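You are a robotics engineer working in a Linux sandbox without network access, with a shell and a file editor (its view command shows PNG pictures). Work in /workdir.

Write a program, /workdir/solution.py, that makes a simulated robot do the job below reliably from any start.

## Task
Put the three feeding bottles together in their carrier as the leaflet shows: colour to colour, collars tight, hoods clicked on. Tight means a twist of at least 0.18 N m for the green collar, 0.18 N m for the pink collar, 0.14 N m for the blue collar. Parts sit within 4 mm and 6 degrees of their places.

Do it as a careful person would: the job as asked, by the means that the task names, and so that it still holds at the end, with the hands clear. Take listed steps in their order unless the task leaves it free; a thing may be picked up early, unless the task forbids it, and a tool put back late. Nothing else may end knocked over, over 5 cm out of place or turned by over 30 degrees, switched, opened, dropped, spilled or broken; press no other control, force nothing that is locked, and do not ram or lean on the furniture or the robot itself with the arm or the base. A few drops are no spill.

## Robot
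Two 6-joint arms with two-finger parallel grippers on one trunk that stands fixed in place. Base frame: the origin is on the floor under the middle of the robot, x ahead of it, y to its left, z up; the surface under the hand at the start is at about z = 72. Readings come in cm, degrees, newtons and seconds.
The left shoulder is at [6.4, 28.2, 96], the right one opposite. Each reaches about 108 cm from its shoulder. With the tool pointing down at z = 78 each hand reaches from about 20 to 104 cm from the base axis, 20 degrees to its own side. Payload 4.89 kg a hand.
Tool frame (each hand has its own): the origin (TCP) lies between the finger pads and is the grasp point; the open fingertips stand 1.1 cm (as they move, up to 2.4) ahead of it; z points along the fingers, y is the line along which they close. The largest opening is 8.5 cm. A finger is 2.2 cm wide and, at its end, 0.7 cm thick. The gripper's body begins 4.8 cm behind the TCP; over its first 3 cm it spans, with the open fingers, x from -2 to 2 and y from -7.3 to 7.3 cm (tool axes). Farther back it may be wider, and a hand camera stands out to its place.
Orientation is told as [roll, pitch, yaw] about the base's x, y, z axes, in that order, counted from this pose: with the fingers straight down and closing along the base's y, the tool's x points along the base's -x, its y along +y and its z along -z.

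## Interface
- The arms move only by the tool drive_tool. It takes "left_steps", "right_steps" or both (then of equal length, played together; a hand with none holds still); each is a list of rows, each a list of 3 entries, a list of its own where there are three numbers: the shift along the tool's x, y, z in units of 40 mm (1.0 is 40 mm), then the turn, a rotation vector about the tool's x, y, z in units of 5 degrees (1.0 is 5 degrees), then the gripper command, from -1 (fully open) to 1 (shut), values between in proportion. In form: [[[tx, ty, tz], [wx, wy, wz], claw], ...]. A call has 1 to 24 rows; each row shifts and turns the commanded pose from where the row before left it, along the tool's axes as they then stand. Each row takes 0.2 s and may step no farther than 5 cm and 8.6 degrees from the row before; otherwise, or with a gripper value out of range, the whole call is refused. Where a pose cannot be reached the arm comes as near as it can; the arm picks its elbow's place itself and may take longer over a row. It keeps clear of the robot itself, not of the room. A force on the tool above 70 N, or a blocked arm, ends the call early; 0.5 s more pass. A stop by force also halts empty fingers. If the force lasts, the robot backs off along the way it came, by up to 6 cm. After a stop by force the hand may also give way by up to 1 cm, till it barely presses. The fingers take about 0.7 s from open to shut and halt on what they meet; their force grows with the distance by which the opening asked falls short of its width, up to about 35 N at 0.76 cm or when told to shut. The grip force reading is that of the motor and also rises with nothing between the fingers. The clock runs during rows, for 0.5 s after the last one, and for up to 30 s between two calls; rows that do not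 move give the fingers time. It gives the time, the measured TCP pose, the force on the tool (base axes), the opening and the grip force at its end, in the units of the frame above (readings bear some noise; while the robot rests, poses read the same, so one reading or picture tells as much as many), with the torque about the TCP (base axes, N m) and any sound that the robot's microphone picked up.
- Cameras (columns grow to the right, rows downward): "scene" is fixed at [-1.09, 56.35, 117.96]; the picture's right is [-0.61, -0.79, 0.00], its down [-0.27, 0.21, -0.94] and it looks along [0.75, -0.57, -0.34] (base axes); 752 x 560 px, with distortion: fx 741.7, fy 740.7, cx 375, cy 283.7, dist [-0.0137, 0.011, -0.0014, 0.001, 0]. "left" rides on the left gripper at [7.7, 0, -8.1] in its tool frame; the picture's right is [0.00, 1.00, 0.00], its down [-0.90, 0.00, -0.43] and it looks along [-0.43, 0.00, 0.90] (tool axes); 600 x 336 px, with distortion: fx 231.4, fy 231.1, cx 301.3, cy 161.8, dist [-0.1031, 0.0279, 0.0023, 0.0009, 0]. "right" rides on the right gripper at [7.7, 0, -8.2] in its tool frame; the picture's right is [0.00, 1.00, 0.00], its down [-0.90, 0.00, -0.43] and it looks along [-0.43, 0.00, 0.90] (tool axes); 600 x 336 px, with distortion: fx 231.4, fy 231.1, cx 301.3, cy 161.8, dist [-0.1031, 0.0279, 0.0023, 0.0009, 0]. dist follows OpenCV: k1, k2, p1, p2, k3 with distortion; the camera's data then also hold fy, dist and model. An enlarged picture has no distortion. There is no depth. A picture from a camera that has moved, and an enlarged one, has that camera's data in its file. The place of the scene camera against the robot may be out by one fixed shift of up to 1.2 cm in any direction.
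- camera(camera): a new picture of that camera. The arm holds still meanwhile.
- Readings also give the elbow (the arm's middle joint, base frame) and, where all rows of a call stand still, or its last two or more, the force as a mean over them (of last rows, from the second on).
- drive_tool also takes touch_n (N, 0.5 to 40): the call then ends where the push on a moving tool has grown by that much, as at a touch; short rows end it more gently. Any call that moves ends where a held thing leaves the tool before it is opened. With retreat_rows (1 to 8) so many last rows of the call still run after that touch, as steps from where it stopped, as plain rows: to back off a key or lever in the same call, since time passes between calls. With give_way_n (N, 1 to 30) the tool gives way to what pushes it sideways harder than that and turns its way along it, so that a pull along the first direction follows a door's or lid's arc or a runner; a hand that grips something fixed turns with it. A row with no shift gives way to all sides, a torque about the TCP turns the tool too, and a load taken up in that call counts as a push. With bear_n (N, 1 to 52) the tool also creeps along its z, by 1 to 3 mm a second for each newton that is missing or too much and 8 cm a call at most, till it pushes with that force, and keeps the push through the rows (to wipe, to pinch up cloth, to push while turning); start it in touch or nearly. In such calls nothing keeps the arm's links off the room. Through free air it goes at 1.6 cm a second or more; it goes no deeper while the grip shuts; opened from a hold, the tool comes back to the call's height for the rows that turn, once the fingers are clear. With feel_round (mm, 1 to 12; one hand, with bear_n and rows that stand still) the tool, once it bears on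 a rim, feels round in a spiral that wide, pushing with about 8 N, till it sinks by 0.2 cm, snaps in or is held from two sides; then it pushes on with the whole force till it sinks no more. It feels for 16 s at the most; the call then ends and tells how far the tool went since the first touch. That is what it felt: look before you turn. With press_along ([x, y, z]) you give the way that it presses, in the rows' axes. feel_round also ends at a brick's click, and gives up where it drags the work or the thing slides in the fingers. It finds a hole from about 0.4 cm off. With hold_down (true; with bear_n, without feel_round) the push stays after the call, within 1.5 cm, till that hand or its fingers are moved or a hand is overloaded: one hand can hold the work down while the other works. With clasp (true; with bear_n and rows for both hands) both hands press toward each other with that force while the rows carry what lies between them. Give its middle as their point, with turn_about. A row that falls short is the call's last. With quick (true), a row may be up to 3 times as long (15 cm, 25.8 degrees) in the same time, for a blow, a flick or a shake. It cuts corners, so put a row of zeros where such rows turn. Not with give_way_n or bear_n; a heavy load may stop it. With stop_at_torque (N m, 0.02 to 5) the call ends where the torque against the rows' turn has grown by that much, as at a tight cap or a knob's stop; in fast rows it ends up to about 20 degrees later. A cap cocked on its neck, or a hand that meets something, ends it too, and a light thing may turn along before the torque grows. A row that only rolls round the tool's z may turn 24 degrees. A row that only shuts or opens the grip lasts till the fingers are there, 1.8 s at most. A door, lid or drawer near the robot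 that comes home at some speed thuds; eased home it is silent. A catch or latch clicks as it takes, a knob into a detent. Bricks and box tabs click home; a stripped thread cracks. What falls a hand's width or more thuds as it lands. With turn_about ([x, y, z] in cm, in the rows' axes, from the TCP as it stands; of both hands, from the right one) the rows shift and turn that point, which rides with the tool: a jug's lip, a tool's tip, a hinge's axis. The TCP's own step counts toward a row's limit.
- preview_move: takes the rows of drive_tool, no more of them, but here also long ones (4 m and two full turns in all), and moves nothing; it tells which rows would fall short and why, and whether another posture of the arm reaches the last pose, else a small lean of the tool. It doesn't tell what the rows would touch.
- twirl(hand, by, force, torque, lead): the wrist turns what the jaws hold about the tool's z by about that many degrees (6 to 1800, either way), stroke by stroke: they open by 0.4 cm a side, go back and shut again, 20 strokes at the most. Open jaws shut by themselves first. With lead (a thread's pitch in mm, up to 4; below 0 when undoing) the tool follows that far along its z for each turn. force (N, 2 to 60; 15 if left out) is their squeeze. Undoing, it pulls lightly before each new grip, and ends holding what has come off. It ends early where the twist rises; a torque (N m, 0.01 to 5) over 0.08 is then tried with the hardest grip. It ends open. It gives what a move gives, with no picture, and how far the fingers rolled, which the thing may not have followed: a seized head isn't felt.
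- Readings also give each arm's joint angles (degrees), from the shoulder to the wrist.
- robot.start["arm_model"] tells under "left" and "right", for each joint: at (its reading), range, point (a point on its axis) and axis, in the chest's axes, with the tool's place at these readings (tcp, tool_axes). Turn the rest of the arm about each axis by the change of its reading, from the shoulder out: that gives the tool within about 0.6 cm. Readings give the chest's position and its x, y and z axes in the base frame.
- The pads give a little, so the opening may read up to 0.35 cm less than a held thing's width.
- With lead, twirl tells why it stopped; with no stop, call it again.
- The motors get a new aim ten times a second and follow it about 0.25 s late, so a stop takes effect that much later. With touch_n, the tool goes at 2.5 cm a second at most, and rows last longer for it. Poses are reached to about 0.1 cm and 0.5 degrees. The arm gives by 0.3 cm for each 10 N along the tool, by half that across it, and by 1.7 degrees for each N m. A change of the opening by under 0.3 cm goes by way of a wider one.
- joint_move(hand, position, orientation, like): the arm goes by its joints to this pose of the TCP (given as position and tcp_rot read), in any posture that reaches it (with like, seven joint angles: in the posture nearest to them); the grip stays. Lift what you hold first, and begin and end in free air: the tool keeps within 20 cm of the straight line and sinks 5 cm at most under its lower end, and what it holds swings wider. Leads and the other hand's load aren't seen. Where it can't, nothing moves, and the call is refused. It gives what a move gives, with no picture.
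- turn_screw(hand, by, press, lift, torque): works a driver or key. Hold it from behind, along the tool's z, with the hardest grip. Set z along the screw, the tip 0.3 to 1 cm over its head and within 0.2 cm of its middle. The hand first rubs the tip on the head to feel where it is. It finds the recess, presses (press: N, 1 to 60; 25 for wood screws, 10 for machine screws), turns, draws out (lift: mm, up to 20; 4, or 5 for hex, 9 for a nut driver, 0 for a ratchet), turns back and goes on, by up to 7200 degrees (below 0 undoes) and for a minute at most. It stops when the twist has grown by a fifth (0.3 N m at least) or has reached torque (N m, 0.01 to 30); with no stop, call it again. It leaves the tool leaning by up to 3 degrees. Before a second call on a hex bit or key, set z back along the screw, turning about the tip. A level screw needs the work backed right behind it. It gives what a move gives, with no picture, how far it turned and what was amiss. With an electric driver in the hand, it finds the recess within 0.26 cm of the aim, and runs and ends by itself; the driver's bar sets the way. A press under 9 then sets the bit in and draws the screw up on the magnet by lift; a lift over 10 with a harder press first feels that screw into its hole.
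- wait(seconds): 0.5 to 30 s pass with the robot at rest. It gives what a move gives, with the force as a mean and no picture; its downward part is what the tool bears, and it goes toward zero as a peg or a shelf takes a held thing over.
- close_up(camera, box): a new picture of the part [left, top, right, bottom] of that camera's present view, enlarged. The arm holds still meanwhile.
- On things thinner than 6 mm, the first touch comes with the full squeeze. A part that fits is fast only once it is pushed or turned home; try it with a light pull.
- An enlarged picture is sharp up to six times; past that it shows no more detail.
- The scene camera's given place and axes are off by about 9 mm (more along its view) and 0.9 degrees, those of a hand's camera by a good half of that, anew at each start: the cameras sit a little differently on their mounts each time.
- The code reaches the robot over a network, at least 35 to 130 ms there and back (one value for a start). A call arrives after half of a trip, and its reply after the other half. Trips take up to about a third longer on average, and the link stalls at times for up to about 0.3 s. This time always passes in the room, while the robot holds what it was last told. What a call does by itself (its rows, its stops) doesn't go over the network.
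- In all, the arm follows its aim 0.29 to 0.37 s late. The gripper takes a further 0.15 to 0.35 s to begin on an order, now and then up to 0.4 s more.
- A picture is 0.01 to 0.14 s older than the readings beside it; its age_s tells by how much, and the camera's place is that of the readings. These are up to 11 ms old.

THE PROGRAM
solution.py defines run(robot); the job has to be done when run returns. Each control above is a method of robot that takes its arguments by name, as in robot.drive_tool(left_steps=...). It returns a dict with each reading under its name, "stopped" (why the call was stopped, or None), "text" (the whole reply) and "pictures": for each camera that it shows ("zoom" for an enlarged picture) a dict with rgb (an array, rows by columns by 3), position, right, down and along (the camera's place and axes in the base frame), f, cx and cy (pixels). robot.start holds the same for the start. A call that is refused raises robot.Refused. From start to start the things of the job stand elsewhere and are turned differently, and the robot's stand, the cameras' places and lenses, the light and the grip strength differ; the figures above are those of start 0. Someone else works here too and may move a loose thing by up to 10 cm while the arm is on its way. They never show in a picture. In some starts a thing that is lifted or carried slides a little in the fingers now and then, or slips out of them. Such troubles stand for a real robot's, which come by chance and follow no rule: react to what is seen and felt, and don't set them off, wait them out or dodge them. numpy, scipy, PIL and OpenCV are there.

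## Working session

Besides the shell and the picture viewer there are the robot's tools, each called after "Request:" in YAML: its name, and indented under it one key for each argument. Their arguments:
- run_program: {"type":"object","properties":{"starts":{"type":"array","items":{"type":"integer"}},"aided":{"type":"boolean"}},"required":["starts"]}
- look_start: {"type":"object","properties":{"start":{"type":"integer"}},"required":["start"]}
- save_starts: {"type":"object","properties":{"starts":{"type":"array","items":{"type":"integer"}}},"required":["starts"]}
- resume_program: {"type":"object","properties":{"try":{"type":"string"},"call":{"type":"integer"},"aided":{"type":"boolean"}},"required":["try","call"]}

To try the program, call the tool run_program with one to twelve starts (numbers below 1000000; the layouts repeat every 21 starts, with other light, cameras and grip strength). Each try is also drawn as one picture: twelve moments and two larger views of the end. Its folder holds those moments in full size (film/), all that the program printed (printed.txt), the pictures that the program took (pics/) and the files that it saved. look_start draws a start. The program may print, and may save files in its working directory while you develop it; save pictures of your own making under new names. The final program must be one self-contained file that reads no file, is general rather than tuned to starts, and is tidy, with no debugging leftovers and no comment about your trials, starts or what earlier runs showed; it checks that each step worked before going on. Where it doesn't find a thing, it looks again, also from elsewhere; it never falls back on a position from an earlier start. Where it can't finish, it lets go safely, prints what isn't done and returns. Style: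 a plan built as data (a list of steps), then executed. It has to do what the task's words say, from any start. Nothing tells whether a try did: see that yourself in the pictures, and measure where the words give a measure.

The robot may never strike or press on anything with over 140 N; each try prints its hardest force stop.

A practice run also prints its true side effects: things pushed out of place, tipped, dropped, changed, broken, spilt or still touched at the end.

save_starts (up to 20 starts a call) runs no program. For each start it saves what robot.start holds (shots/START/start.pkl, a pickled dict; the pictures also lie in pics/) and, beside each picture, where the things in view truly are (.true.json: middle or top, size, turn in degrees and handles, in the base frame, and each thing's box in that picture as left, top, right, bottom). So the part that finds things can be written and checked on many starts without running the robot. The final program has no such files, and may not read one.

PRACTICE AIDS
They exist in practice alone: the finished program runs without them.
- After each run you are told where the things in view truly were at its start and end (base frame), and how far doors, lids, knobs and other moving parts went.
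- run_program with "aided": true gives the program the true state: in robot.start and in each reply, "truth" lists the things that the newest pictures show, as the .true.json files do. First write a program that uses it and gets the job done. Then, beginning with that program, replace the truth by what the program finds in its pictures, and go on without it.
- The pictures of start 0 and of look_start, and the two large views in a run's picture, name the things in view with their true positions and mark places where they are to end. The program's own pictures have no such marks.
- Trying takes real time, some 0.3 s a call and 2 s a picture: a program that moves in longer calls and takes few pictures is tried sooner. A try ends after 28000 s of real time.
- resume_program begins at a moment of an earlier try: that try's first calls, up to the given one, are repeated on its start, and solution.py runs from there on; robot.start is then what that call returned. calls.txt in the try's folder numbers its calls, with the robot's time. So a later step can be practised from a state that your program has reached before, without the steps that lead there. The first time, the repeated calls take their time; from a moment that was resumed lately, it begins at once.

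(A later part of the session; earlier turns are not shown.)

View /workdir/runs/002_start0/pics/001_zoom.png

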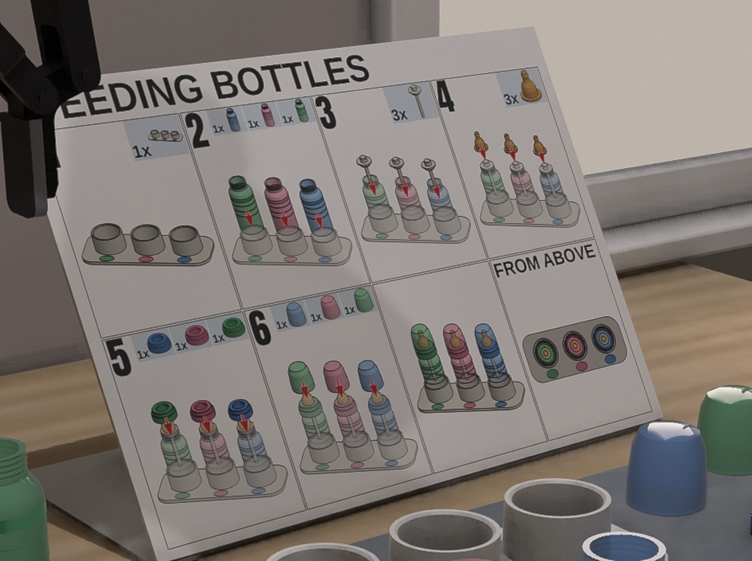

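View /workdir/runs/002_start0/pics/002_zoom.png

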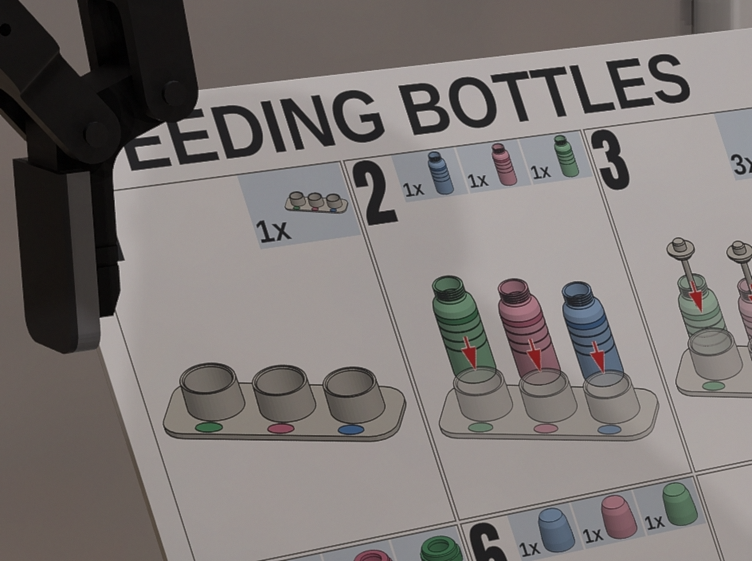

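View /workdir/runs/002_start0/pics/003_zoom.png

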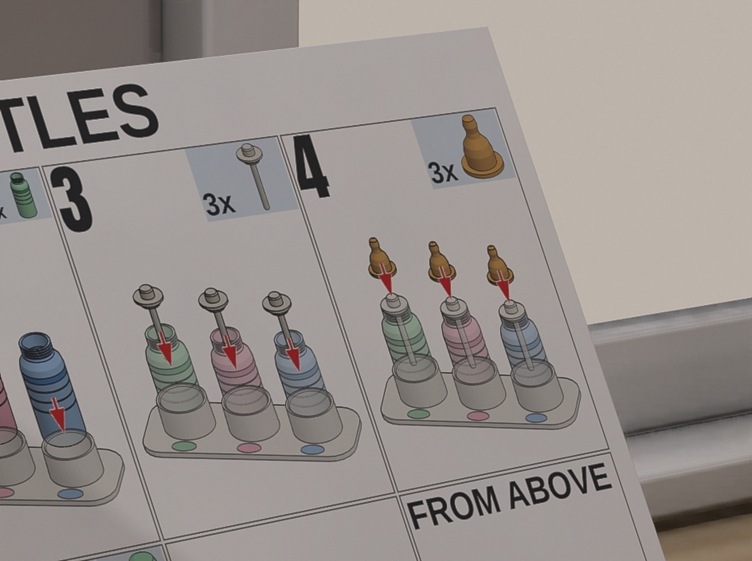

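View /workdir/runs/002_start0/pics/004_zoom.png

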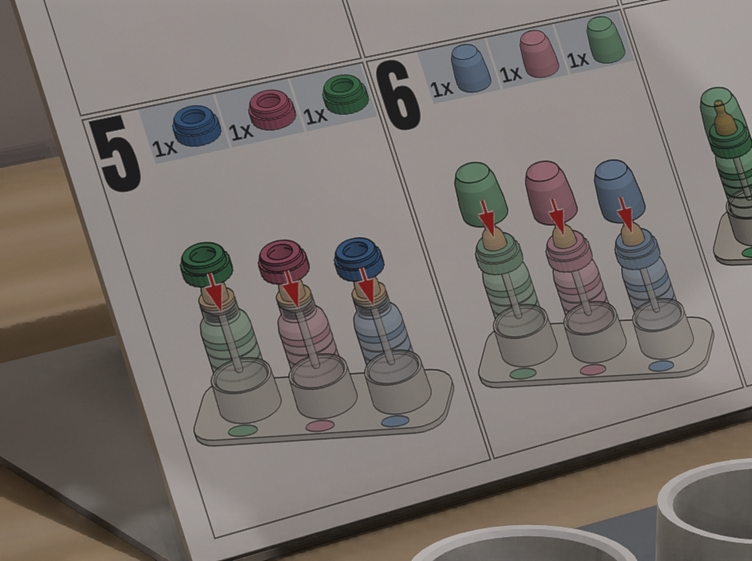

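View /workdir/runs/002_start0/pics/005_zoom.png

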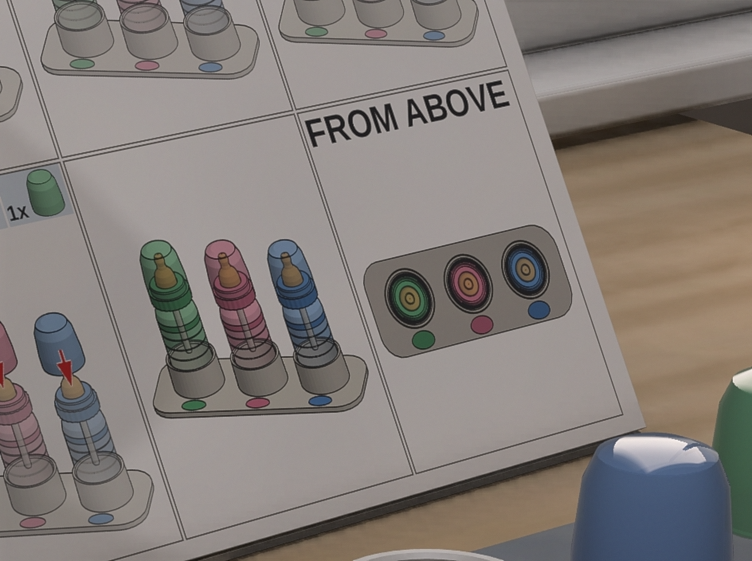

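View /workdir/runs/002_start0/film.png

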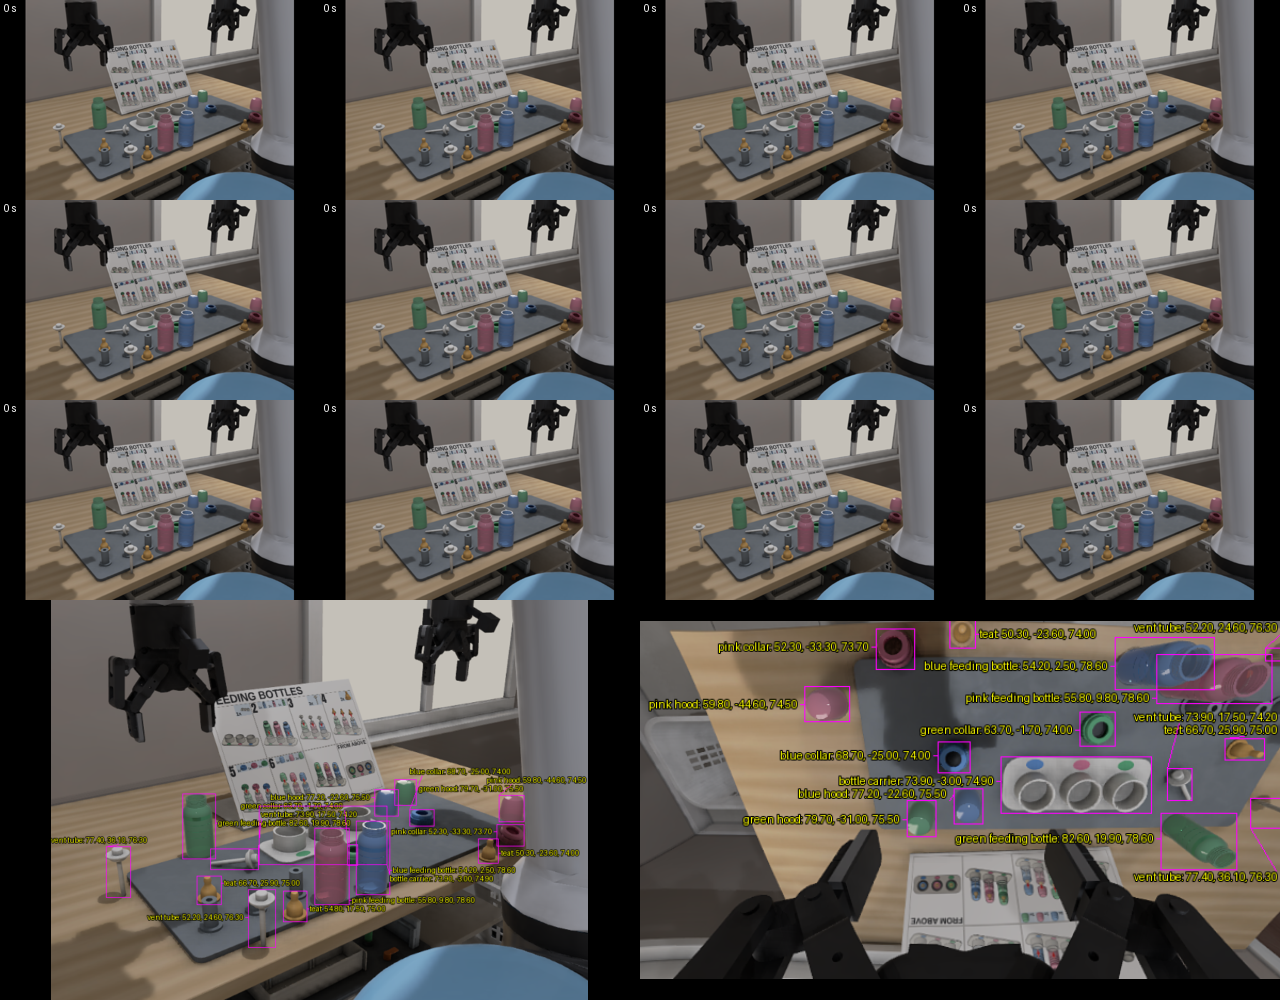

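```bash
cd /workdir; mkdir -p dev; cat > dev/lay.py <<'EOF'
import json,sys,pickle,glob
for s in range(20):
    T={}
    for c in ('scene','left','right'):
        for t in json.load(open(f'shots/{s}/pics/000_{c}.true.json'))['things']:
            T[(t['name'],tuple(t['centre']))]=t
    st=pickle.load(open(f'shots/{s}/start.pkl','rb'))
    print('==',s,len(T),st['left_position'],st['right_position'],st['left_tcp_rot'],st['pictures']['scene']['position'])
    for k in sorted(T, key=lambda k:k[0].split()[-1]):
        t=T[k]; print('  ',t['name'][:14].ljust(14),t['centre'],t['size'],t['yaw'],'TILT %d'%t['tilt'] if t['tilt'] else '',t['foot_top_z'])
EOF
python3 dev/lay.py > dev/lay.txt; head -120 dev/lay.txt; grep -c TILT dev/lay.txt; grep -E "==|TILT|carrier" dev/lay.txt
```

```text
== 0 16 [63.21, 30.32, 101.94] [64.38, -23.7, 104.13] [0.0, 0.0, 0.0] [ -1.09  56.35 117.96]
   green feeding  [82.6, 19.9, 78.6] [5.2, 5.2, 11.2] 83.0  [73.0, 84.2]
   pink feeding b [55.8, 9.8, 78.6] [5.2, 5.2, 11.2] -91.0  [73.0, 84.2]
   blue feeding b [54.2, 2.5, 78.6] [5.2, 5.2, 11.2] -173.0  [73.0, 84.2]
   bottle carrier [73.9, -3.0, 74.9] [27.0, 10.3, 3.8] -90.0  [73.0, 76.8]
   green collar   [63.7, -1.7, 74.0] [5.1, 5.1, 2.0] -62.0  [73.0, 75.0]
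   pink collar    [52.3, -33.3, 73.7] [5.1, 5.1, 2.0] -177.0 TILT 16 [72.0, 75.4]
   blue collar    [68.7, -25.0, 74.0] [5.1, 5.1, 2.0] 150.0  [73.0, 75.0]
   green hood     [79.7, -31.0, 75.5] [5.1, 5.1, 5.0] -24.0  [73.0, 78.0]
   pink hood      [59.8, -44.6, 74.5] [5.1, 5.1, 5.0] 59.0  [72.0, 77.0]
   blue hood      [77.2, -22.6, 75.5] [5.1, 5.1, 5.0] -29.0  [73.0, 78.0]
   teat           [66.7, 25.9, 75.0] [3.6, 3.6, 4.0] -141.0  [73.0, 77.0]
   teat           [50.3, -23.6, 74.0] [3.6, 3.6, 4.0] -12.0  [72.0, 76.0]
   teat           [54.8, 17.5, 75.0] [3.6, 3.6, 4.0] 16.0  [73.0, 77.0]
   vent tube      [52.2, 24.6, 76.3] [3.6, 3.6, 8.7] -26.0  [72.0, 80.7]
   vent tube      [77.4, 36.1, 76.3] [3.6, 3.6, 8.7] 42.0  [72.0, 80.7]
   vent tube      [73.9, 17.5, 74.2] [3.6, 3.6, 8.7] -30.0 TILT 79 [70.8, 77.5]
== 1 16 [58.15, 20.62, 106.03] [63.94, -35.35, 104.12] [0.0, 0.0, 0.0] [ 14.93  74.45 113.26]
   grey draining  [63.5, -3.0, 74.7] [74.0, 30.0, 5.5] -90.0  [72.0, 77.5]
   green feeding  [76.8, 22.3, 78.6] [5.2, 5.2, 11.2] -108.0  [73.0, 84.2]
   pink feeding b [61.5, 37.1, 77.6] [5.2, 5.2, 11.2] 124.0  [72.0, 83.2]
   blue feeding b [65.4, 15.0, 78.6] [5.2, 5.2, 11.2] 76.0  [73.0, 84.2]
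   green collar   [65.2, -43.0, 73.0] [5.1, 5.1, 2.0] 98.0  [72.0, 74.0]
   pink collar    [72.4, -21.3, 74.0] [5.1, 5.1, 2.0] -178.0  [73.0, 75.0]
   blue collar    [48.6, -5.0, 74.0] [5.1, 5.1, 2.0] -75.0  [73.0, 75.0]
   green hood     [75.5, -30.7, 75.5] [5.1, 5.1, 5.0] 57.0  [73.0, 78.0]
   pink hood      [72.4, -42.7, 75.0] [5.1, 5.1, 5.0] -88.0 TILT 12 [72.0, 78.0]
   blue hood      [57.1, -36.0, 75.5] [5.1, 5.1, 5.0] -21.0  [73.0, 78.0]
   teat           [70.0, 23.6, 75.0] [3.6, 3.6, 4.0] 88.0  [73.0, 77.0]
   teat           [46.4, 16.7, 74.5] [3.6, 3.6, 4.0] 133.0 TILT 17 [71.8, 77.2]
   teat           [60.0, -5.8, 75.0] [3.6, 3.6, 4.0] -28.0  [73.0, 77.0]
   vent tube      [71.3, 37.0, 76.3] [3.6, 3.6, 8.7] -11.0  [72.0, 80.7]
   vent tube      [62.9, 27.2, 74.2] [3.6, 3.6, 8.7] 14.0 TILT 79 [70.8, 77.5]
   vent tube      [51.6, 6.9, 74.2] [3.6, 3.6, 8.7] 41.0 TILT 79 [71.1, 77.3]
== 2 16 [59.25, 28.32, 100.98] [65.84, -19.13, 104.07] [0.0, 0.0, 0.0] [ -5.5   74.06 127.3 ]
   green feeding  [67.4, 21.0, 78.6] [5.2, 5.2, 11.2] -107.0  [73.0, 84.2]
   pink feeding b [43.8, 32.8, 78.6] [5.2, 5.2, 11.2] -109.0  [73.0, 84.2]
   blue feeding b [66.6, 47.5, 74.6] [5.2, 5.2, 11.2] 173.0 TILT 90 [71.6, 77.6]
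   bottle carrier [63.9, 2.0, 74.9] [27.0, 10.3, 3.8] -90.0  [73.0, 76.8]
   green collar   [69.2, -33.5, 74.0] [5.1, 5.1, 2.0] -127.0  [73.0, 75.0]
   pink collar    [41.7, -6.6, 73.6] [5.1, 5.1, 2.0] -174.0 TILT 14 [71.9, 75.2]
   blue collar    [41.5, 17.5, 73.6] [5.1, 5.1, 2.0] -121.0 TILT 13 [71.8, 75.3]
   green hood     [47.9, -39.6, 74.5] [5.1, 5.1, 5.0] -114.0  [72.0, 77.0]
   pink hood      [41.0, -26.2, 75.0] [5.1, 5.1, 5.0] -164.0 TILT 13 [71.8, 78.2]
   blue hood      [72.4, -24.7, 75.5] [5.1, 5.1, 5.0] 178.0  [73.0, 78.0]
   teat           [72.7, 12.3, 75.0] [3.6, 3.6, 4.0] -15.0  [73.0, 77.0]
   teat           [47.9, -13.2, 75.0] [3.6, 3.6, 4.0] 126.0  [73.0, 77.0]
   teat           [61.7, -22.1, 75.0] [3.6, 3.6, 4.0] 15.0  [73.0, 77.0]
   vent tube      [40.6, 4.8, 76.3] [3.6, 3.6, 8.7] 27.0  [72.0, 80.7]
   vent tube      [48.6, 10.4, 74.2] [3.6, 3.6, 8.7] -6.0 TILT 79 [70.9, 77.5]
   vent tube      [56.2, 31.1, 74.2] [3.6, 3.6, 8.7] -72.0 TILT 79 [70.8, 77.5]
== 3 16 [54.39, 13.53, 104.87] [53.48, -36.3, 100.02] [0.0, 0.0, 0.0] [ 18.11 -98.75 114.7 ]
   green feeding  [62.3, 19.8, 78.6] [5.2, 5.2, 11.2] 98.0  [73.0, 84.2]
   pink feeding b [38.2, -4.2, 78.6] [5.2, 5.2, 11.2] 167.0  [73.0, 84.2]
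   blue feeding b [43.9, 28.9, 77.6] [5.2, 5.2, 11.2] 175.0  [72.0, 83.2]
   green collar   [39.4, -13.4, 74.0] [5.1, 5.1, 2.0] -82.0  [73.0, 75.0]
   pink collar    [32.4, -45.1, 73.7] [5.1, 5.1, 2.0] -121.0 TILT 17 [71.7, 75.7]
   blue collar    [40.5, -24.2, 74.0] [5.1, 5.1, 2.0] 135.0  [73.0, 75.0]
   green hood     [42.5, -53.0, 75.0] [5.1, 5.1, 5.0] 94.0 TILT 12 [71.9, 78.1]
   pink hood      [53.6, -53.6, 74.5] [5.1, 5.1, 5.0] 129.0  [72.0, 77.0]
   blue hood      [57.1, -32.0, 75.5] [5.1, 5.1, 5.0] 98.0  [73.0, 78.0]
   bottle leaflet [78.5, -21.2, 85.3] [42.0, 19.3, 26.5] -90.0  [72.0, 98.5]
   teat           [30.9, -20.4, 74.0] [3.6, 3.6, 4.0] 62.0  [72.0, 76.0]
   teat           [64.7, -19.0, 74.7] [3.6, 3.6, 4.0] 172.0 TILT 31 [71.9, 77.4]
   teat           [31.6, 5.6, 74.5] [3.6, 3.6, 4.0] 147.0 TILT 19 [71.8, 77.2]
   vent tube      [57.3, 27.4, 76.3] [3.6, 3.6, 8.7] -164.0  [72.0, 80.7]
   vent tube      [31.2, -3.0, 76.3] [3.6, 3.6, 8.7] -170.0  [72.0, 80.7]
   vent tube      [35.7, 27.5, 76.3] [3.6, 3.6, 8.7] -24.0  [72.0, 80.7]
== 4 16 [60.34, 30.14, 104.06] [59.15, -23.02, 103.34] [0.0, 0.0, 0.0] [  9.87 -71.83 119.56]
   green feeding  [59.6, 31.0, 78.6] [5.2, 5.2, 11.2] 87.0  [73.0, 84.2]
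   pink feeding b [54.3, 42.8, 77.6] [5.2, 5.2, 11.2] -54.0  [72.0, 83.2]
   blue feeding b [47.2, 15.1, 78.6] [5.2, 5.2, 11.2] -95.0  [73.0, 84.2]
   bottle carrier [58.9, 2.0, 74.9] [27.0, 10.3, 3.8] -90.0  [73.0, 76.8]
   green collar   [67.2, -31.2, 74.0] [5.1, 5.1, 2.0] 129.0  [73.0, 75.0]
   pink collar    [42.9, -31.4, 74.0] [5.1, 5.1, 2.0] -166.0  [73.0, 75.0]
   blue collar    [40.9, -20.1, 74.0] [5.1, 5.1, 2.0] -30.0  [73.0, 75.0]
   green hood     [53.4, -33.2, 75.5] [5.1, 5.1, 5.0] -35.0  [73.0, 78.0]
   pink hood      [53.9, -16.3, 75.5] [5.1, 5.1, 5.0] 168.0  [73.0, 78.0]
   blue hood      [62.8, -16.9, 75.5] [5.1, 5.1, 5.0] -129.0  [73.0, 78.0]
   teat           [69.7, 32.8, 74.7] [3.6, 3.6, 4.0] 157.0 TILT 30 [71.7, 77.6]
   teat           [47.7, 21.6, 75.0] [3.6, 3.6, 4.0] 98.0  [73.0, 77.0]
   teat           [47.2, 3.3, 75.0] [3.6, 3.6, 4.0] -115.0  [73.0, 77.0]
   vent tube      [60.3, 22.7, 74.2] [3.6, 3.6, 8.7] -153.0 TILT 79 [71.6, 76.8]
   vent tube      [37.7, 24.2, 76.3] [3.6, 3.6, 8.7] -153.0  [72.0, 80.7]
   vent tube      [36.5, 37.0, 76.3] [3.6, 3.6, 8.7] 170.0  [72.0, 80.7]
== 5 16 [54.41, 13.57, 98.89] [67.77, -37.19, 106.7] [0.0, 0.0, 0.0] [ 15.6  -80.95 120.8 ]
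   grey draining  [58.5, -8.0, 74.7] [74.0, 30.0, 5.5] -90.0  [72.0, 77.5]
   green feeding  [70.3, 19.8, 78.6] [5.2, 5.2, 11.2] -75.0  [73.0, 84.2]
   pink feeding b [63.2, 36.5, 74.6] [5.2, 5.2, 11.2] -180.0 TILT 90 [71.0, 78.3]
   blue feeding b [53.8, 10.8, 78.6] [5.2, 5.2, 11.2] 174.0  [73.0, 84.2]
   green collar   [63.2, -37.4, 74.0] [5.1, 5.1, 2.0] 151.0  [73.0, 75.0]
   pink collar    [51.2, -46.1, 73.7] [5.1, 5.1, 2.0] -127.0 TILT 17 [71.7, 75.7]
   blue collar    [55.3, -37.0, 74.0] [5.1, 5.1, 2.0] -175.0  [73.0, 75.0]
   green hood     [41.3, -19.3, 75.0] [5.1, 5.1, 5.0] -76.0 TILT 14 [71.8, 78.2]
   pink hood      [46.6, -36.1, 75.5] [5.1, 5.1, 5.0] -25.0  [73.0, 78.0]
   blue hood      [75.3, -35.8, 75.1] [5.1, 5.1, 5.0] 158.0 TILT 16 [71.8, 78.5]
   teat           [54.2, 30.7, 74.5] [3.6, 3.6, 4.0] -125.0 TILT 20 [71.8, 77.3]
   teat           [66.2, 10.4, 75.0] [3.6, 3.6, 4.0] 33.0  [73.0, 77.0]
   teat           [51.4, -25.8, 75.0] [3.6, 3.6, 4.0] -178.0  [73.0, 77.0]
   vent tube      [44.4, 5.9, 73.6] [3.6, 3.6, 8.7] -135.0 TILT 87 [71.6, 75.7]
   vent tube      [40.5, 19.1, 76.3] [3.6, 3.6, 8.7] 175.0  [72.0, 80.7]
   vent tube      [58.0, 19.8, 74.2] [3.6, 3.6, 8.7] -112.0 TILT 79 [70.9, 77.5]
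== 6 16 [70.68, 27.93, 98.03] [53.15, -17.8, 97.52] [0.0, 0.0, 0.0] [  7.66 -78.1  117.16]
   green feeding  [51.3, 22.0, 78.6] [5.2, 5.2, 11.2] -173.0  [73.0, 84.2]
   pink feeding b [77.9, 24.4, 74.6] [5.2, 5.2, 11.2] -85.0 TILT 90 [71.1, 78.1]
   blue feeding b [48.2, 1.6, 78.6] [5.2, 5.2, 11.2] -100.0  [73.0, 84.2]
   bottle carrier [58.9, -8.0, 74.9] [27.0, 10.3, 3.8] -90.0  [73.0, 76.8]
   green collar   [42.8, -34.5, 74.0] [5.1, 5.1, 2.0] -4.0  [73.0, 75.0]
   pink collar    [66.3, -31.5, 74.0] [5.1, 5.1, 2.0] 115.0  [73.0, 75.0]
   blue collar    [45.2, -43.0, 74.0] [5.1, 5.1, 2.0] 91.0  [73.0, 75.0]
   green hood     [62.5, -42.9, 75.5] [5.1, 5.1, 5.0] -135.0  [73.0, 78.0]
   pink hood      [45.0, -7.5, 75.5] [5.1, 5.1, 5.0] -177.0  [73.0, 78.0]
   blue hood      [57.5, -27.9, 75.5] [5.1, 5.1, 5.0] 54.0  [73.0, 78.0]
   teat           [52.5, 31.9, 74.0] [3.6, 3.6, 4.0] 81.0  [72.0, 76.0]
   teat           [36.5, -18.9, 74.5] [3.6, 3.6, 4.0] 164.0 TILT 18 [71.9, 77.1]
   teat           [36.2, -25.3, 74.0] [3.6, 3.6, 4.0] 103.0  [72.0, 76.0]
   vent tube      [37.4, 15.6, 76.3] [3.6, 3.6, 8.7] 2.0  [72.0, 80.7]
   vent tube      [36.7, -12.2, 76.3] [3.6, 3.6, 8.7] 14.0  [72.0, 80.7]
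   vent tube      [36.3, 2.1, 76.3] [3.6, 3.6, 8.7] 83.0  [72.0, 80.7]
== 7 16 [52.7, 32.58, 106.03] [61.18, -19.46, 106.31] [0.0, 0.0, 0.0] [  0.58 -70.24 107.97]
90
== 0 16 [63.21, 30.32, 101.94] [64.38, -23.7, 104.13] [0.0, 0.0, 0.0] [ -1.09  56.35 117.96]
   bottle carrier [73.9, -3.0, 74.9] [27.0, 10.3, 3.8] -90.0  [73.0, 76.8]
   pink collar    [52.3, -33.3, 73.7] [5.1, 5.1, 2.0] -177.0 TILT 16 [72.0, 75.4]
   vent tube      [73.9, 17.5, 74.2] [3.6, 3.6, 8.7] -30.0 TILT 79 [70.8, 77.5]
== 1 16 [58.15, 20.62, 106.03] [63.94, -35.35, 104.12] [0.0, 0.0, 0.0] [ 14.93  74.45 113.26]
   pink hood      [72.4, -42.7, 75.0] [5.1, 5.1, 5.0] -88.0 TILT 12 [72.0, 78.0]
   teat           [46.4, 16.7, 74.5] [3.6, 3.6, 4.0] 133.0 TILT 17 [71.8, 77.2]
   vent tube      [62.9, 27.2, 74.2] [3.6, 3.6, 8.7] 14.0 TILT 79 [70.8, 77.5]
   vent tube      [51.6, 6.9, 74.2] [3.6, 3.6, 8.7] 41.0 TILT 79 [71.1, 77.3]
== 2 16 [59.25, 28.32, 100.98] [65.84, -19.13, 104.07] [0.0, 0.0, 0.0] [ -5.5   74.06 127.3 ]
   blue feeding b [66.6, 47.5, 74.6] [5.2, 5.2, 11.2] 173.0 TILT 90 [71.6, 77.6]
   bottle carrier [63.9, 2.0, 74.9] [27.0, 10.3, 3.8] -90.0  [73.0, 76.8]
   pink collar    [41.7, -6.6, 73.6] [5.1, 5.1, 2.0] -174.0 TILT 14 [71.9, 75.2]
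   blue collar    [41.5, 17.5, 73.6] [5.1, 5.1, 2.0] -121.0 TILT 13 [71.8, 75.3]
   pink hood      [41.0, -26.2, 75.0] [5.1, 5.1, 5.0] -164.0 TILT 13 [71.8, 78.2]
   vent tube      [48.6, 10.4, 74.2] [3.6, 3.6, 8.7] -6.0 TILT 79 [70.9, 77.5]
   vent tube      [56.2, 31.1, 74.2] [3.6, 3.6, 8.7] -72.0 TILT 79 [70.8, 77.5]
== 3 16 [54.39, 13.53, 104.87] [53.48, -36.3, 100.02] [0.0, 0.0, 0.0] [ 18.11 -98.75 114.7 ]
   pink collar    [32.4, -45.1, 73.7] [5.1, 5.1, 2.0] -121.0 TILT 17 [71.7, 75.7]
   green hood     [42.5, -53.0, 75.0] [5.1, 5.1, 5.0] 94.0 TILT 12 [71.9, 78.1]
   teat           [64.7, -19.0, 74.7] [3.6, 3.6, 4.0] 172.0 TILT 31 [71.9, 77.4]
   teat           [31.6, 5.6, 74.5] [3.6, 3.6, 4.0] 147.0 TILT 19 [71.8, 77.2]
== 4 16 [60.34, 30.14, 104.06] [59.15, -23.02, 103.34] [0.0, 0.0, 0.0] [  9.87 -71.83 119.56]
   bottle carrier [58.9, 2.0, 74.9] [27.0, 10.3, 3.8] -90.0  [73.0, 76.8]
   teat           [69.7, 32.8, 74.7] [3.6, 3.6, 4.0] 157.0 TILT 30 [71.7, 77.6]
   vent tube      [60.3, 22.7, 74.2] [3.6, 3.6, 8.7] -153.0 TILT 79 [71.6, 76.8]
== 5 16 [54.41, 13.57, 98.89] [67.77, -37.19, 106.7] [0.0, 0.0, 0.0] [ 15.6  -80.95 120.8 ]
   pink feeding b [63.2, 36.5, 74.6] [5.2, 5.2, 11.2] -180.0 TILT 90 [71.0, 78.3]
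   pink collar    [51.2, -46.1, 73.7] [5.1, 5.1, 2.0] -127.0 TILT 17 [71.7, 75.7]
   green hood     [41.3, -19.3, 75.0] [5.1, 5.1, 5.0] -76.0 TILT 14 [71.8, 78.2]
   blue hood      [75.3, -35.8, 75.1] [5.1, 5.1, 5.0] 158.0 TILT 16 [71.8, 78.5]
   teat           [54.2, 30.7, 74.5] [3.6, 3.6, 4.0] -125.0 TILT 20 [71.8, 77.3]
   vent tube      [44.4, 5.9, 73.6] [3.6, 3.6, 8.7] -135.0 TILT 87 [71.6, 75.7]
   vent tube      [58.0, 19.8, 74.2] [3.6, 3.6, 8.7] -112.0 TILT 79 [70.9, 77.5]
== 6 16 [70.68, 27.93, 98.03] [53.15, -17.8, 97.52] [0.0, 0.0, 0.0] [  7.66 -78.1  117.16]
   pink feeding b [77.9, 24.4, 74.6] [5.2, 5.2, 11.2] -85.0 TILT 90 [71.1, 78.1]
   bottle carrier [58.9, -8.0, 74.9] [27.0, 10.3, 3.8] -90.0  [73.0, 76.8]
   teat           [36.5, -18.9, 74.5] [3.6, 3.6, 4.0] 164.0 TILT 18 [71.9, 77.1]
== 7 16 [52.7, 32.58, 106.03] [61.18, -19.46, 106.31] [0.0, 0.0, 0.0] [  0.58 -70.24 107.97]
   pink feeding b [66.6, 38.2, 74.6] [5.2, 5.2, 11.2] 14.0 TILT 90 [71.5, 77.7]
   bottle carrier [63.9, -8.0, 74.9] [27.0, 10.3, 3.8] -90.0  [73.0, 76.8]
   pink collar    [41.4, -29.5, 73.5] [5.1, 5.1, 2.0] 141.0 TILT 13 [71.8, 75.3]
   vent tube      [60.6, 23.8, 74.2] [3.6, 3.6, 8.7] 74.0 TILT 79 [70.9, 77.5]
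   vent tube      [49.0, 11.7, 74.2] [3.6, 3.6, 8.7] -74.0 TILT 79 [70.8, 77.5]
   vent tube      [50.9, 21.5, 74.2] [3.6, 3.6, 8.7] 135.0 TILT 79 [70.8, 77.5]
== 8 16 [53.6, 26.08, 100.89] [67.88, -36.04, 98.35] [0.0, 0.0, 0.0] [ 11.25  71.13 106.06]
   bottle carrier [68.9, -8.0, 74.9] [27.0, 10.3, 3.8] -90.0  [73.0, 76.8]
   teat           [46.8, -7.6, 74.5] [3.6, 3.6, 4.0] -107.0 TILT 21 [71.8, 77.3]
   vent tube      [76.3, 17.3, 73.6] [3.6, 3.6, 8.7] 87.0 TILT 87 [71.6, 75.7]
== 9 16 [65.96, 19.91, 105.63] [70.56, -33.81, 102.73] [0.0, 0.0, 0.0] [ 12.31  62.58 127.34]
   pink feeding b [76.8, 13.1, 74.6] [5.2, 5.2, 11.2] 91.0 TILT 90 [71.3, 78.0]
   green hood     [36.2, -49.3, 75.0] [5.1, 5.1, 5.0] -12.0 TILT 13 [71.8, 78.2]
   vent tube      [68.3, -6.6, 73.7] [3.6, 3.6, 8.7] -149.0 TILT 71 [70.3, 77.1]
== 10 16 [54.58, 12.75, 105.44] [66.72, -32.69, 100.97] [0.0, 0.0, 0.1] [  9.28 -96.22 108.53]
   pink feeding b [75.7, 14.0, 74.6] [5.2, 5.2, 11.2] 87.0 TILT 90 [70.9, 78.3]
   green collar   [37.7, -35.6, 73.8] [5.1, 5.1, 2.0] -2.0 TILT 19 [72.0, 75.6]
   pink collar    [48.3, -51.0, 73.7] [5.1, 5.1, 2.0] -78.0 TILT 18 [71.8, 75.6]
   pink hood      [36.7, -28.1, 75.1] [5.1, 5.1, 5.0] 115.0 TILT 16 [71.8, 78.5]
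   vent tube      [49.3, 5.4, 74.2] [3.6, 3.6, 8.7] -171.0 TILT 79 [71.0, 77.4]
   vent tube      [53.9, 14.8, 74.2] [3.6, 3.6, 8.7] -108.0 TILT 79 [71.0, 77.3]
   vent tube      [38.9, -14.2, 73.7] [3.6, 3.6, 8.7] 68.0 TILT 71 [70.1, 77.3]
== 11 16 [64.38, 29.82, 102.81] [52.71, -19.08, 103.59] [0.0, 0.0, 0.0] [ 12.57 -73.74 109.77]
   bottle carrier [58.9, 2.0, 74.9] [27.0, 10.3, 3.8] -90.0  [73.0, 76.8]
   blue collar    [36.6, -11.6, 73.6] [5.1, 5.1, 2.0] 90.0 TILT 13 [72.0, 75.1]
   teat           [37.1, 28.2, 74.6] [3.6, 3.6, 4.0] 13.0 TILT 25 [71.8, 77.3]
   vent tube      [50.4, 30.4, 74.2] [3.6, 3.6, 8.7] 34.0 TILT 79 [71.0, 77.4]
   vent tube      [48.0, 1.7, 74.2] [3.6, 3.6, 8.7] -94.0 TILT 79 [70.8, 77.5]
== 12 16 [54.5, 30.68, 101.72] [67.96, -17.88, 98.44] [0.0, 0.0, 0.0] [ 16.04 -75.5  121.57]
   blue feeding b [85.9, 26.8, 74.6] [5.2, 5.2, 11.2] 88.0 TILT 90 [70.9, 78.3]
   bottle carrier [68.9, -3.0, 74.9] [27.0, 10.3, 3.8] -90.0  [73.0, 76.8]
   green collar   [47.3, -5.3, 73.7] [5.1, 5.1, 2.0] -18.0 TILT 17 [71.8, 75.5]
   teat           [48.1, 35.6, 74.5] [3.6, 3.6, 4.0] 58.0 TILT 21 [71.7, 77.3]
   teat           [46.3, -14.0, 74.5] [3.6, 3.6, 4.0] -158.0 TILT 17 [71.9, 77.0]
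   teat           [46.9, -27.7, 74.6] [3.6, 3.6, 4.0] -57.0 TILT 22 [71.7, 77.4]
   vent tube      [52.5, 2.3, 74.2] [3.6, 3.6, 8.7] 156.0 TILT 79 [71.0, 77.4]
== 13 16 [66.7, 20.85, 102.44] [50.51, -24.31, 107.62] [0.0, 0.0, 0.0] [ -0.87 104.75 133.9 ]
   blue collar    [31.7, -1.7, 73.6] [5.1, 5.1, 2.0] -114.0 TILT 14 [71.8, 75.4]
   pink hood      [32.0, -38.0, 75.2] [5.1, 5.1, 5.0] 171.0 TILT 17 [71.9, 78.4]
   blue hood      [65.6, -39.0, 75.1] [5.1, 5.1, 5.0] -164.0 TILT 15 [71.8, 78.3]
   teat           [31.9, 24.9, 74.5] [3.6, 3.6, 4.0] -171.0 TILT 21 [71.9, 77.2]
   teat           [32.1, -15.4, 74.6] [3.6, 3.6, 4.0] 161.0 TILT 25 [71.8, 77.4]
   vent tube      [45.9, 14.0, 74.2] [3.6, 3.6, 8.7] -163.0 TILT 79 [71.1, 77.3]
   vent tube      [62.4, 25.1, 73.6] [3.6, 3.6, 8.7] 120.0 TILT 87 [70.9, 76.4]
== 14 16 [62.01, 37.37, 99.16] [55.81, -5.27, 106.19] [0.0, 0.0, 0.0] [ 26.1   94.93 105.8 ]
   bottle carrier [58.9, 2.0, 74.9] [27.0, 10.3, 3.8] -90.0  [73.0, 76.8]
   pink collar    [56.2, -35.8, 73.8] [5.1, 5.1, 2.0] 12.0 TILT 19 [71.8, 75.7]
   teat           [36.8, -13.9, 74.5] [3.6, 3.6, 4.0] 11.0 TILT 21 [71.9, 77.2]
   vent tube      [47.5, 31.9, 74.2] [3.6, 3.6, 8.7] 104.0 TILT 79 [70.8, 77.5]
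   vent tube      [41.7, 3.2, 74.2] [3.6, 3.6, 8.7] 0.0 TILT 79 [70.8, 77.5]
== 15 16 [70.14, 25.16, 97.86] [69.34, -29.81, 97.06] [0.0, 0.0, 0.0] [ -4.69 -85.99 117.79]
   green collar   [37.9, -25.6, 73.8] [5.1, 5.1, 2.0] -161.0 TILT 21 [71.7, 75.9]
   blue collar    [37.4, -12.1, 73.7] [5.1, 5.1, 2.0] 95.0 TILT 17 [71.9, 75.5]
   green hood     [36.5, -49.8, 75.0] [5.1, 5.1, 5.0] 171.0 TILT 12 [71.8, 78.2]
   vent tube      [41.6, 8.6, 74.2] [3.6, 3.6, 8.7] 4.0 TILT 79 [71.2, 77.1]
== 16 16 [67.2, 38.48, 98.38] [64.5, -22.17, 107.41] [0.0, 0.0, 0.0] [ 15.19 -78.85 106.99]
   bottle carrier [63.9, -3.0, 74.9] [27.0, 10.3, 3.8] -90.0  [73.0, 76.8]
   teat           [41.5, 11.7, 74.5] [3.6, 3.6, 4.0] -85.0 TILT 18 [72.0, 77.0]
   vent tube      [47.5, 5.4, 74.2] [3.6, 3.6, 8.7] 118.0 TILT 79 [71.0, 77.3]
   vent tube      [62.3, 16.4, 74.2] [3.6, 3.6, 8.7] -65.0 TILT 79 [70.9, 77.5]
== 17 16 [62.04, 30.63, 105.25] [58.94, -12.83, 107.41] [0.0, 0.0, 0.0] [  7.43 124.53 109.11]
   pink feeding b [54.0, 42.6, 74.6] [5.2, 5.2, 11.2] 179.0 TILT 90 [71.0, 78.2]
   bottle carrier [53.9, -3.0, 74.9] [27.0, 10.3, 3.8] -90.0  [73.0, 76.8]
   blue collar    [32.4, -10.1, 73.7] [5.1, 5.1, 2.0] 115.0 TILT 17 [71.7, 75.7]
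   green hood     [52.8, -41.2, 75.3] [5.1, 5.1, 5.0] 120.0 TILT 21 [71.7, 78.8]
   teat           [32.3, 15.9, 74.6] [3.6, 3.6, 4.0] -165.0 TILT 29 [71.8, 77.5]
   vent tube      [40.6, 24.9, 74.2] [3.6, 3.6, 8.7] -76.0 TILT 79 [70.8, 77.5]
   vent tube      [39.9, -1.2, 74.2] [3.6, 3.6, 8.7] 27.0 TILT 79 [71.1, 77.3]
== 18 16 [62.54, 35.62, 107.77] [63.46, -19.53, 106.32] [0.0, 0.0, 0.0] [ 13.38  79.5  106.11]
   bottle carrier [63.9, 2.0, 74.9] [27.0, 10.3, 3.8] -90.0  [73.0, 76.8]
   pink collar    [41.9, -36.6, 73.5] [5.1, 5.1, 2.0] 123.0 TILT 13 [71.9, 75.2]
   teat           [42.4, 23.6, 74.7] [3.6, 3.6, 4.0] -137.0 TILT 34 [71.6, 77.8]
   teat           [42.1, -22.9, 74.6] [3.6, 3.6, 4.0] -50.0 TILT 24 [71.7, 77.5]
   vent tube      [75.4, 36.1, 73.2] [3.6, 3.6, 8.7] -125.0 TILT 79 [70.1, 76.2]
   vent tube      [43.3, 4.4, 73.7] [3.6, 3.6, 8.7] 107.0 TILT 71 [70.3, 77.1]
   vent tube      [72.9, 5.0, 73.6] [3.6, 3.6, 8.7] 41.0 TILT 87 [70.9, 76.4]
== 19 16 [66.68, 35.78, 106.67] [54.52, -13.0, 103.18] [0.0, 0.0, 0.0] [ 26.23 -77.59 105.75]
   bottle carrier [58.9, 7.0, 74.9] [27.0, 10.3, 3.8] -90.0  [73.0, 76.8]
   pink collar    [37.3, -22.9, 73.7] [5.1, 5.1, 2.0] 127.0 TILT 17 [71.7, 75.7]
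   green hood     [71.3, -19.7, 75.0] [5.1, 5.1, 5.0] -68.0 TILT 12 [71.8, 78.1]
   pink hood      [51.2, -32.1, 75.1] [5.1, 5.1, 5.0] 131.0 TILT 14 [71.7, 78.4]
   blue hood      [41.1, -32.9, 75.0] [5.1, 5.1, 5.0] -97.0 TILT 12 [71.9, 78.1]
   vent tube      [59.2, 38.2, 74.2] [3.6, 3.6, 8.7] 126.0 TILT 79 [71.1, 77.3]
   vent tube      [66.0, 38.2, 73.6] [3.6, 3.6, 8.7] 90.0 TILT 87 [71.2, 76.0]
```

```bash
cd /workdir; cat > dev/mont.py <<'EOF'
import pickle,cv2,numpy as np
for name,rng in (('a',range(0,6)),('b',range(6,12)),('c',range(12,20))):
    rows=[]
    for s in rng:
        st=pickle.load(open(f'shots/{s}/start.pkl','rb'))
        p=st['pictures']
        sc=cv2.resize(p['scene']['rgb'],(451,336))
        im=np.hstack([sc,p['right']['rgb'],p['left']['rgb']]).copy()
        cv2.putText(im,str(s),(5,25),0,1,(255,255,0),2)
        rows.append(im)
    for k in range(0,len(rows),3):
        cv2.imwrite(f'dev/m_{name}{k//3}.png',np.vstack(rows[k:k+3])[...,::-1])
EOF
python3 dev/mont.py; ls dev
```

```text
lay.py
lay.txt
m_a0.png
m_a1.png
m_b0.png
m_b1.png
m_c0.png
m_c1.png
m_c2.png
mont.py
```

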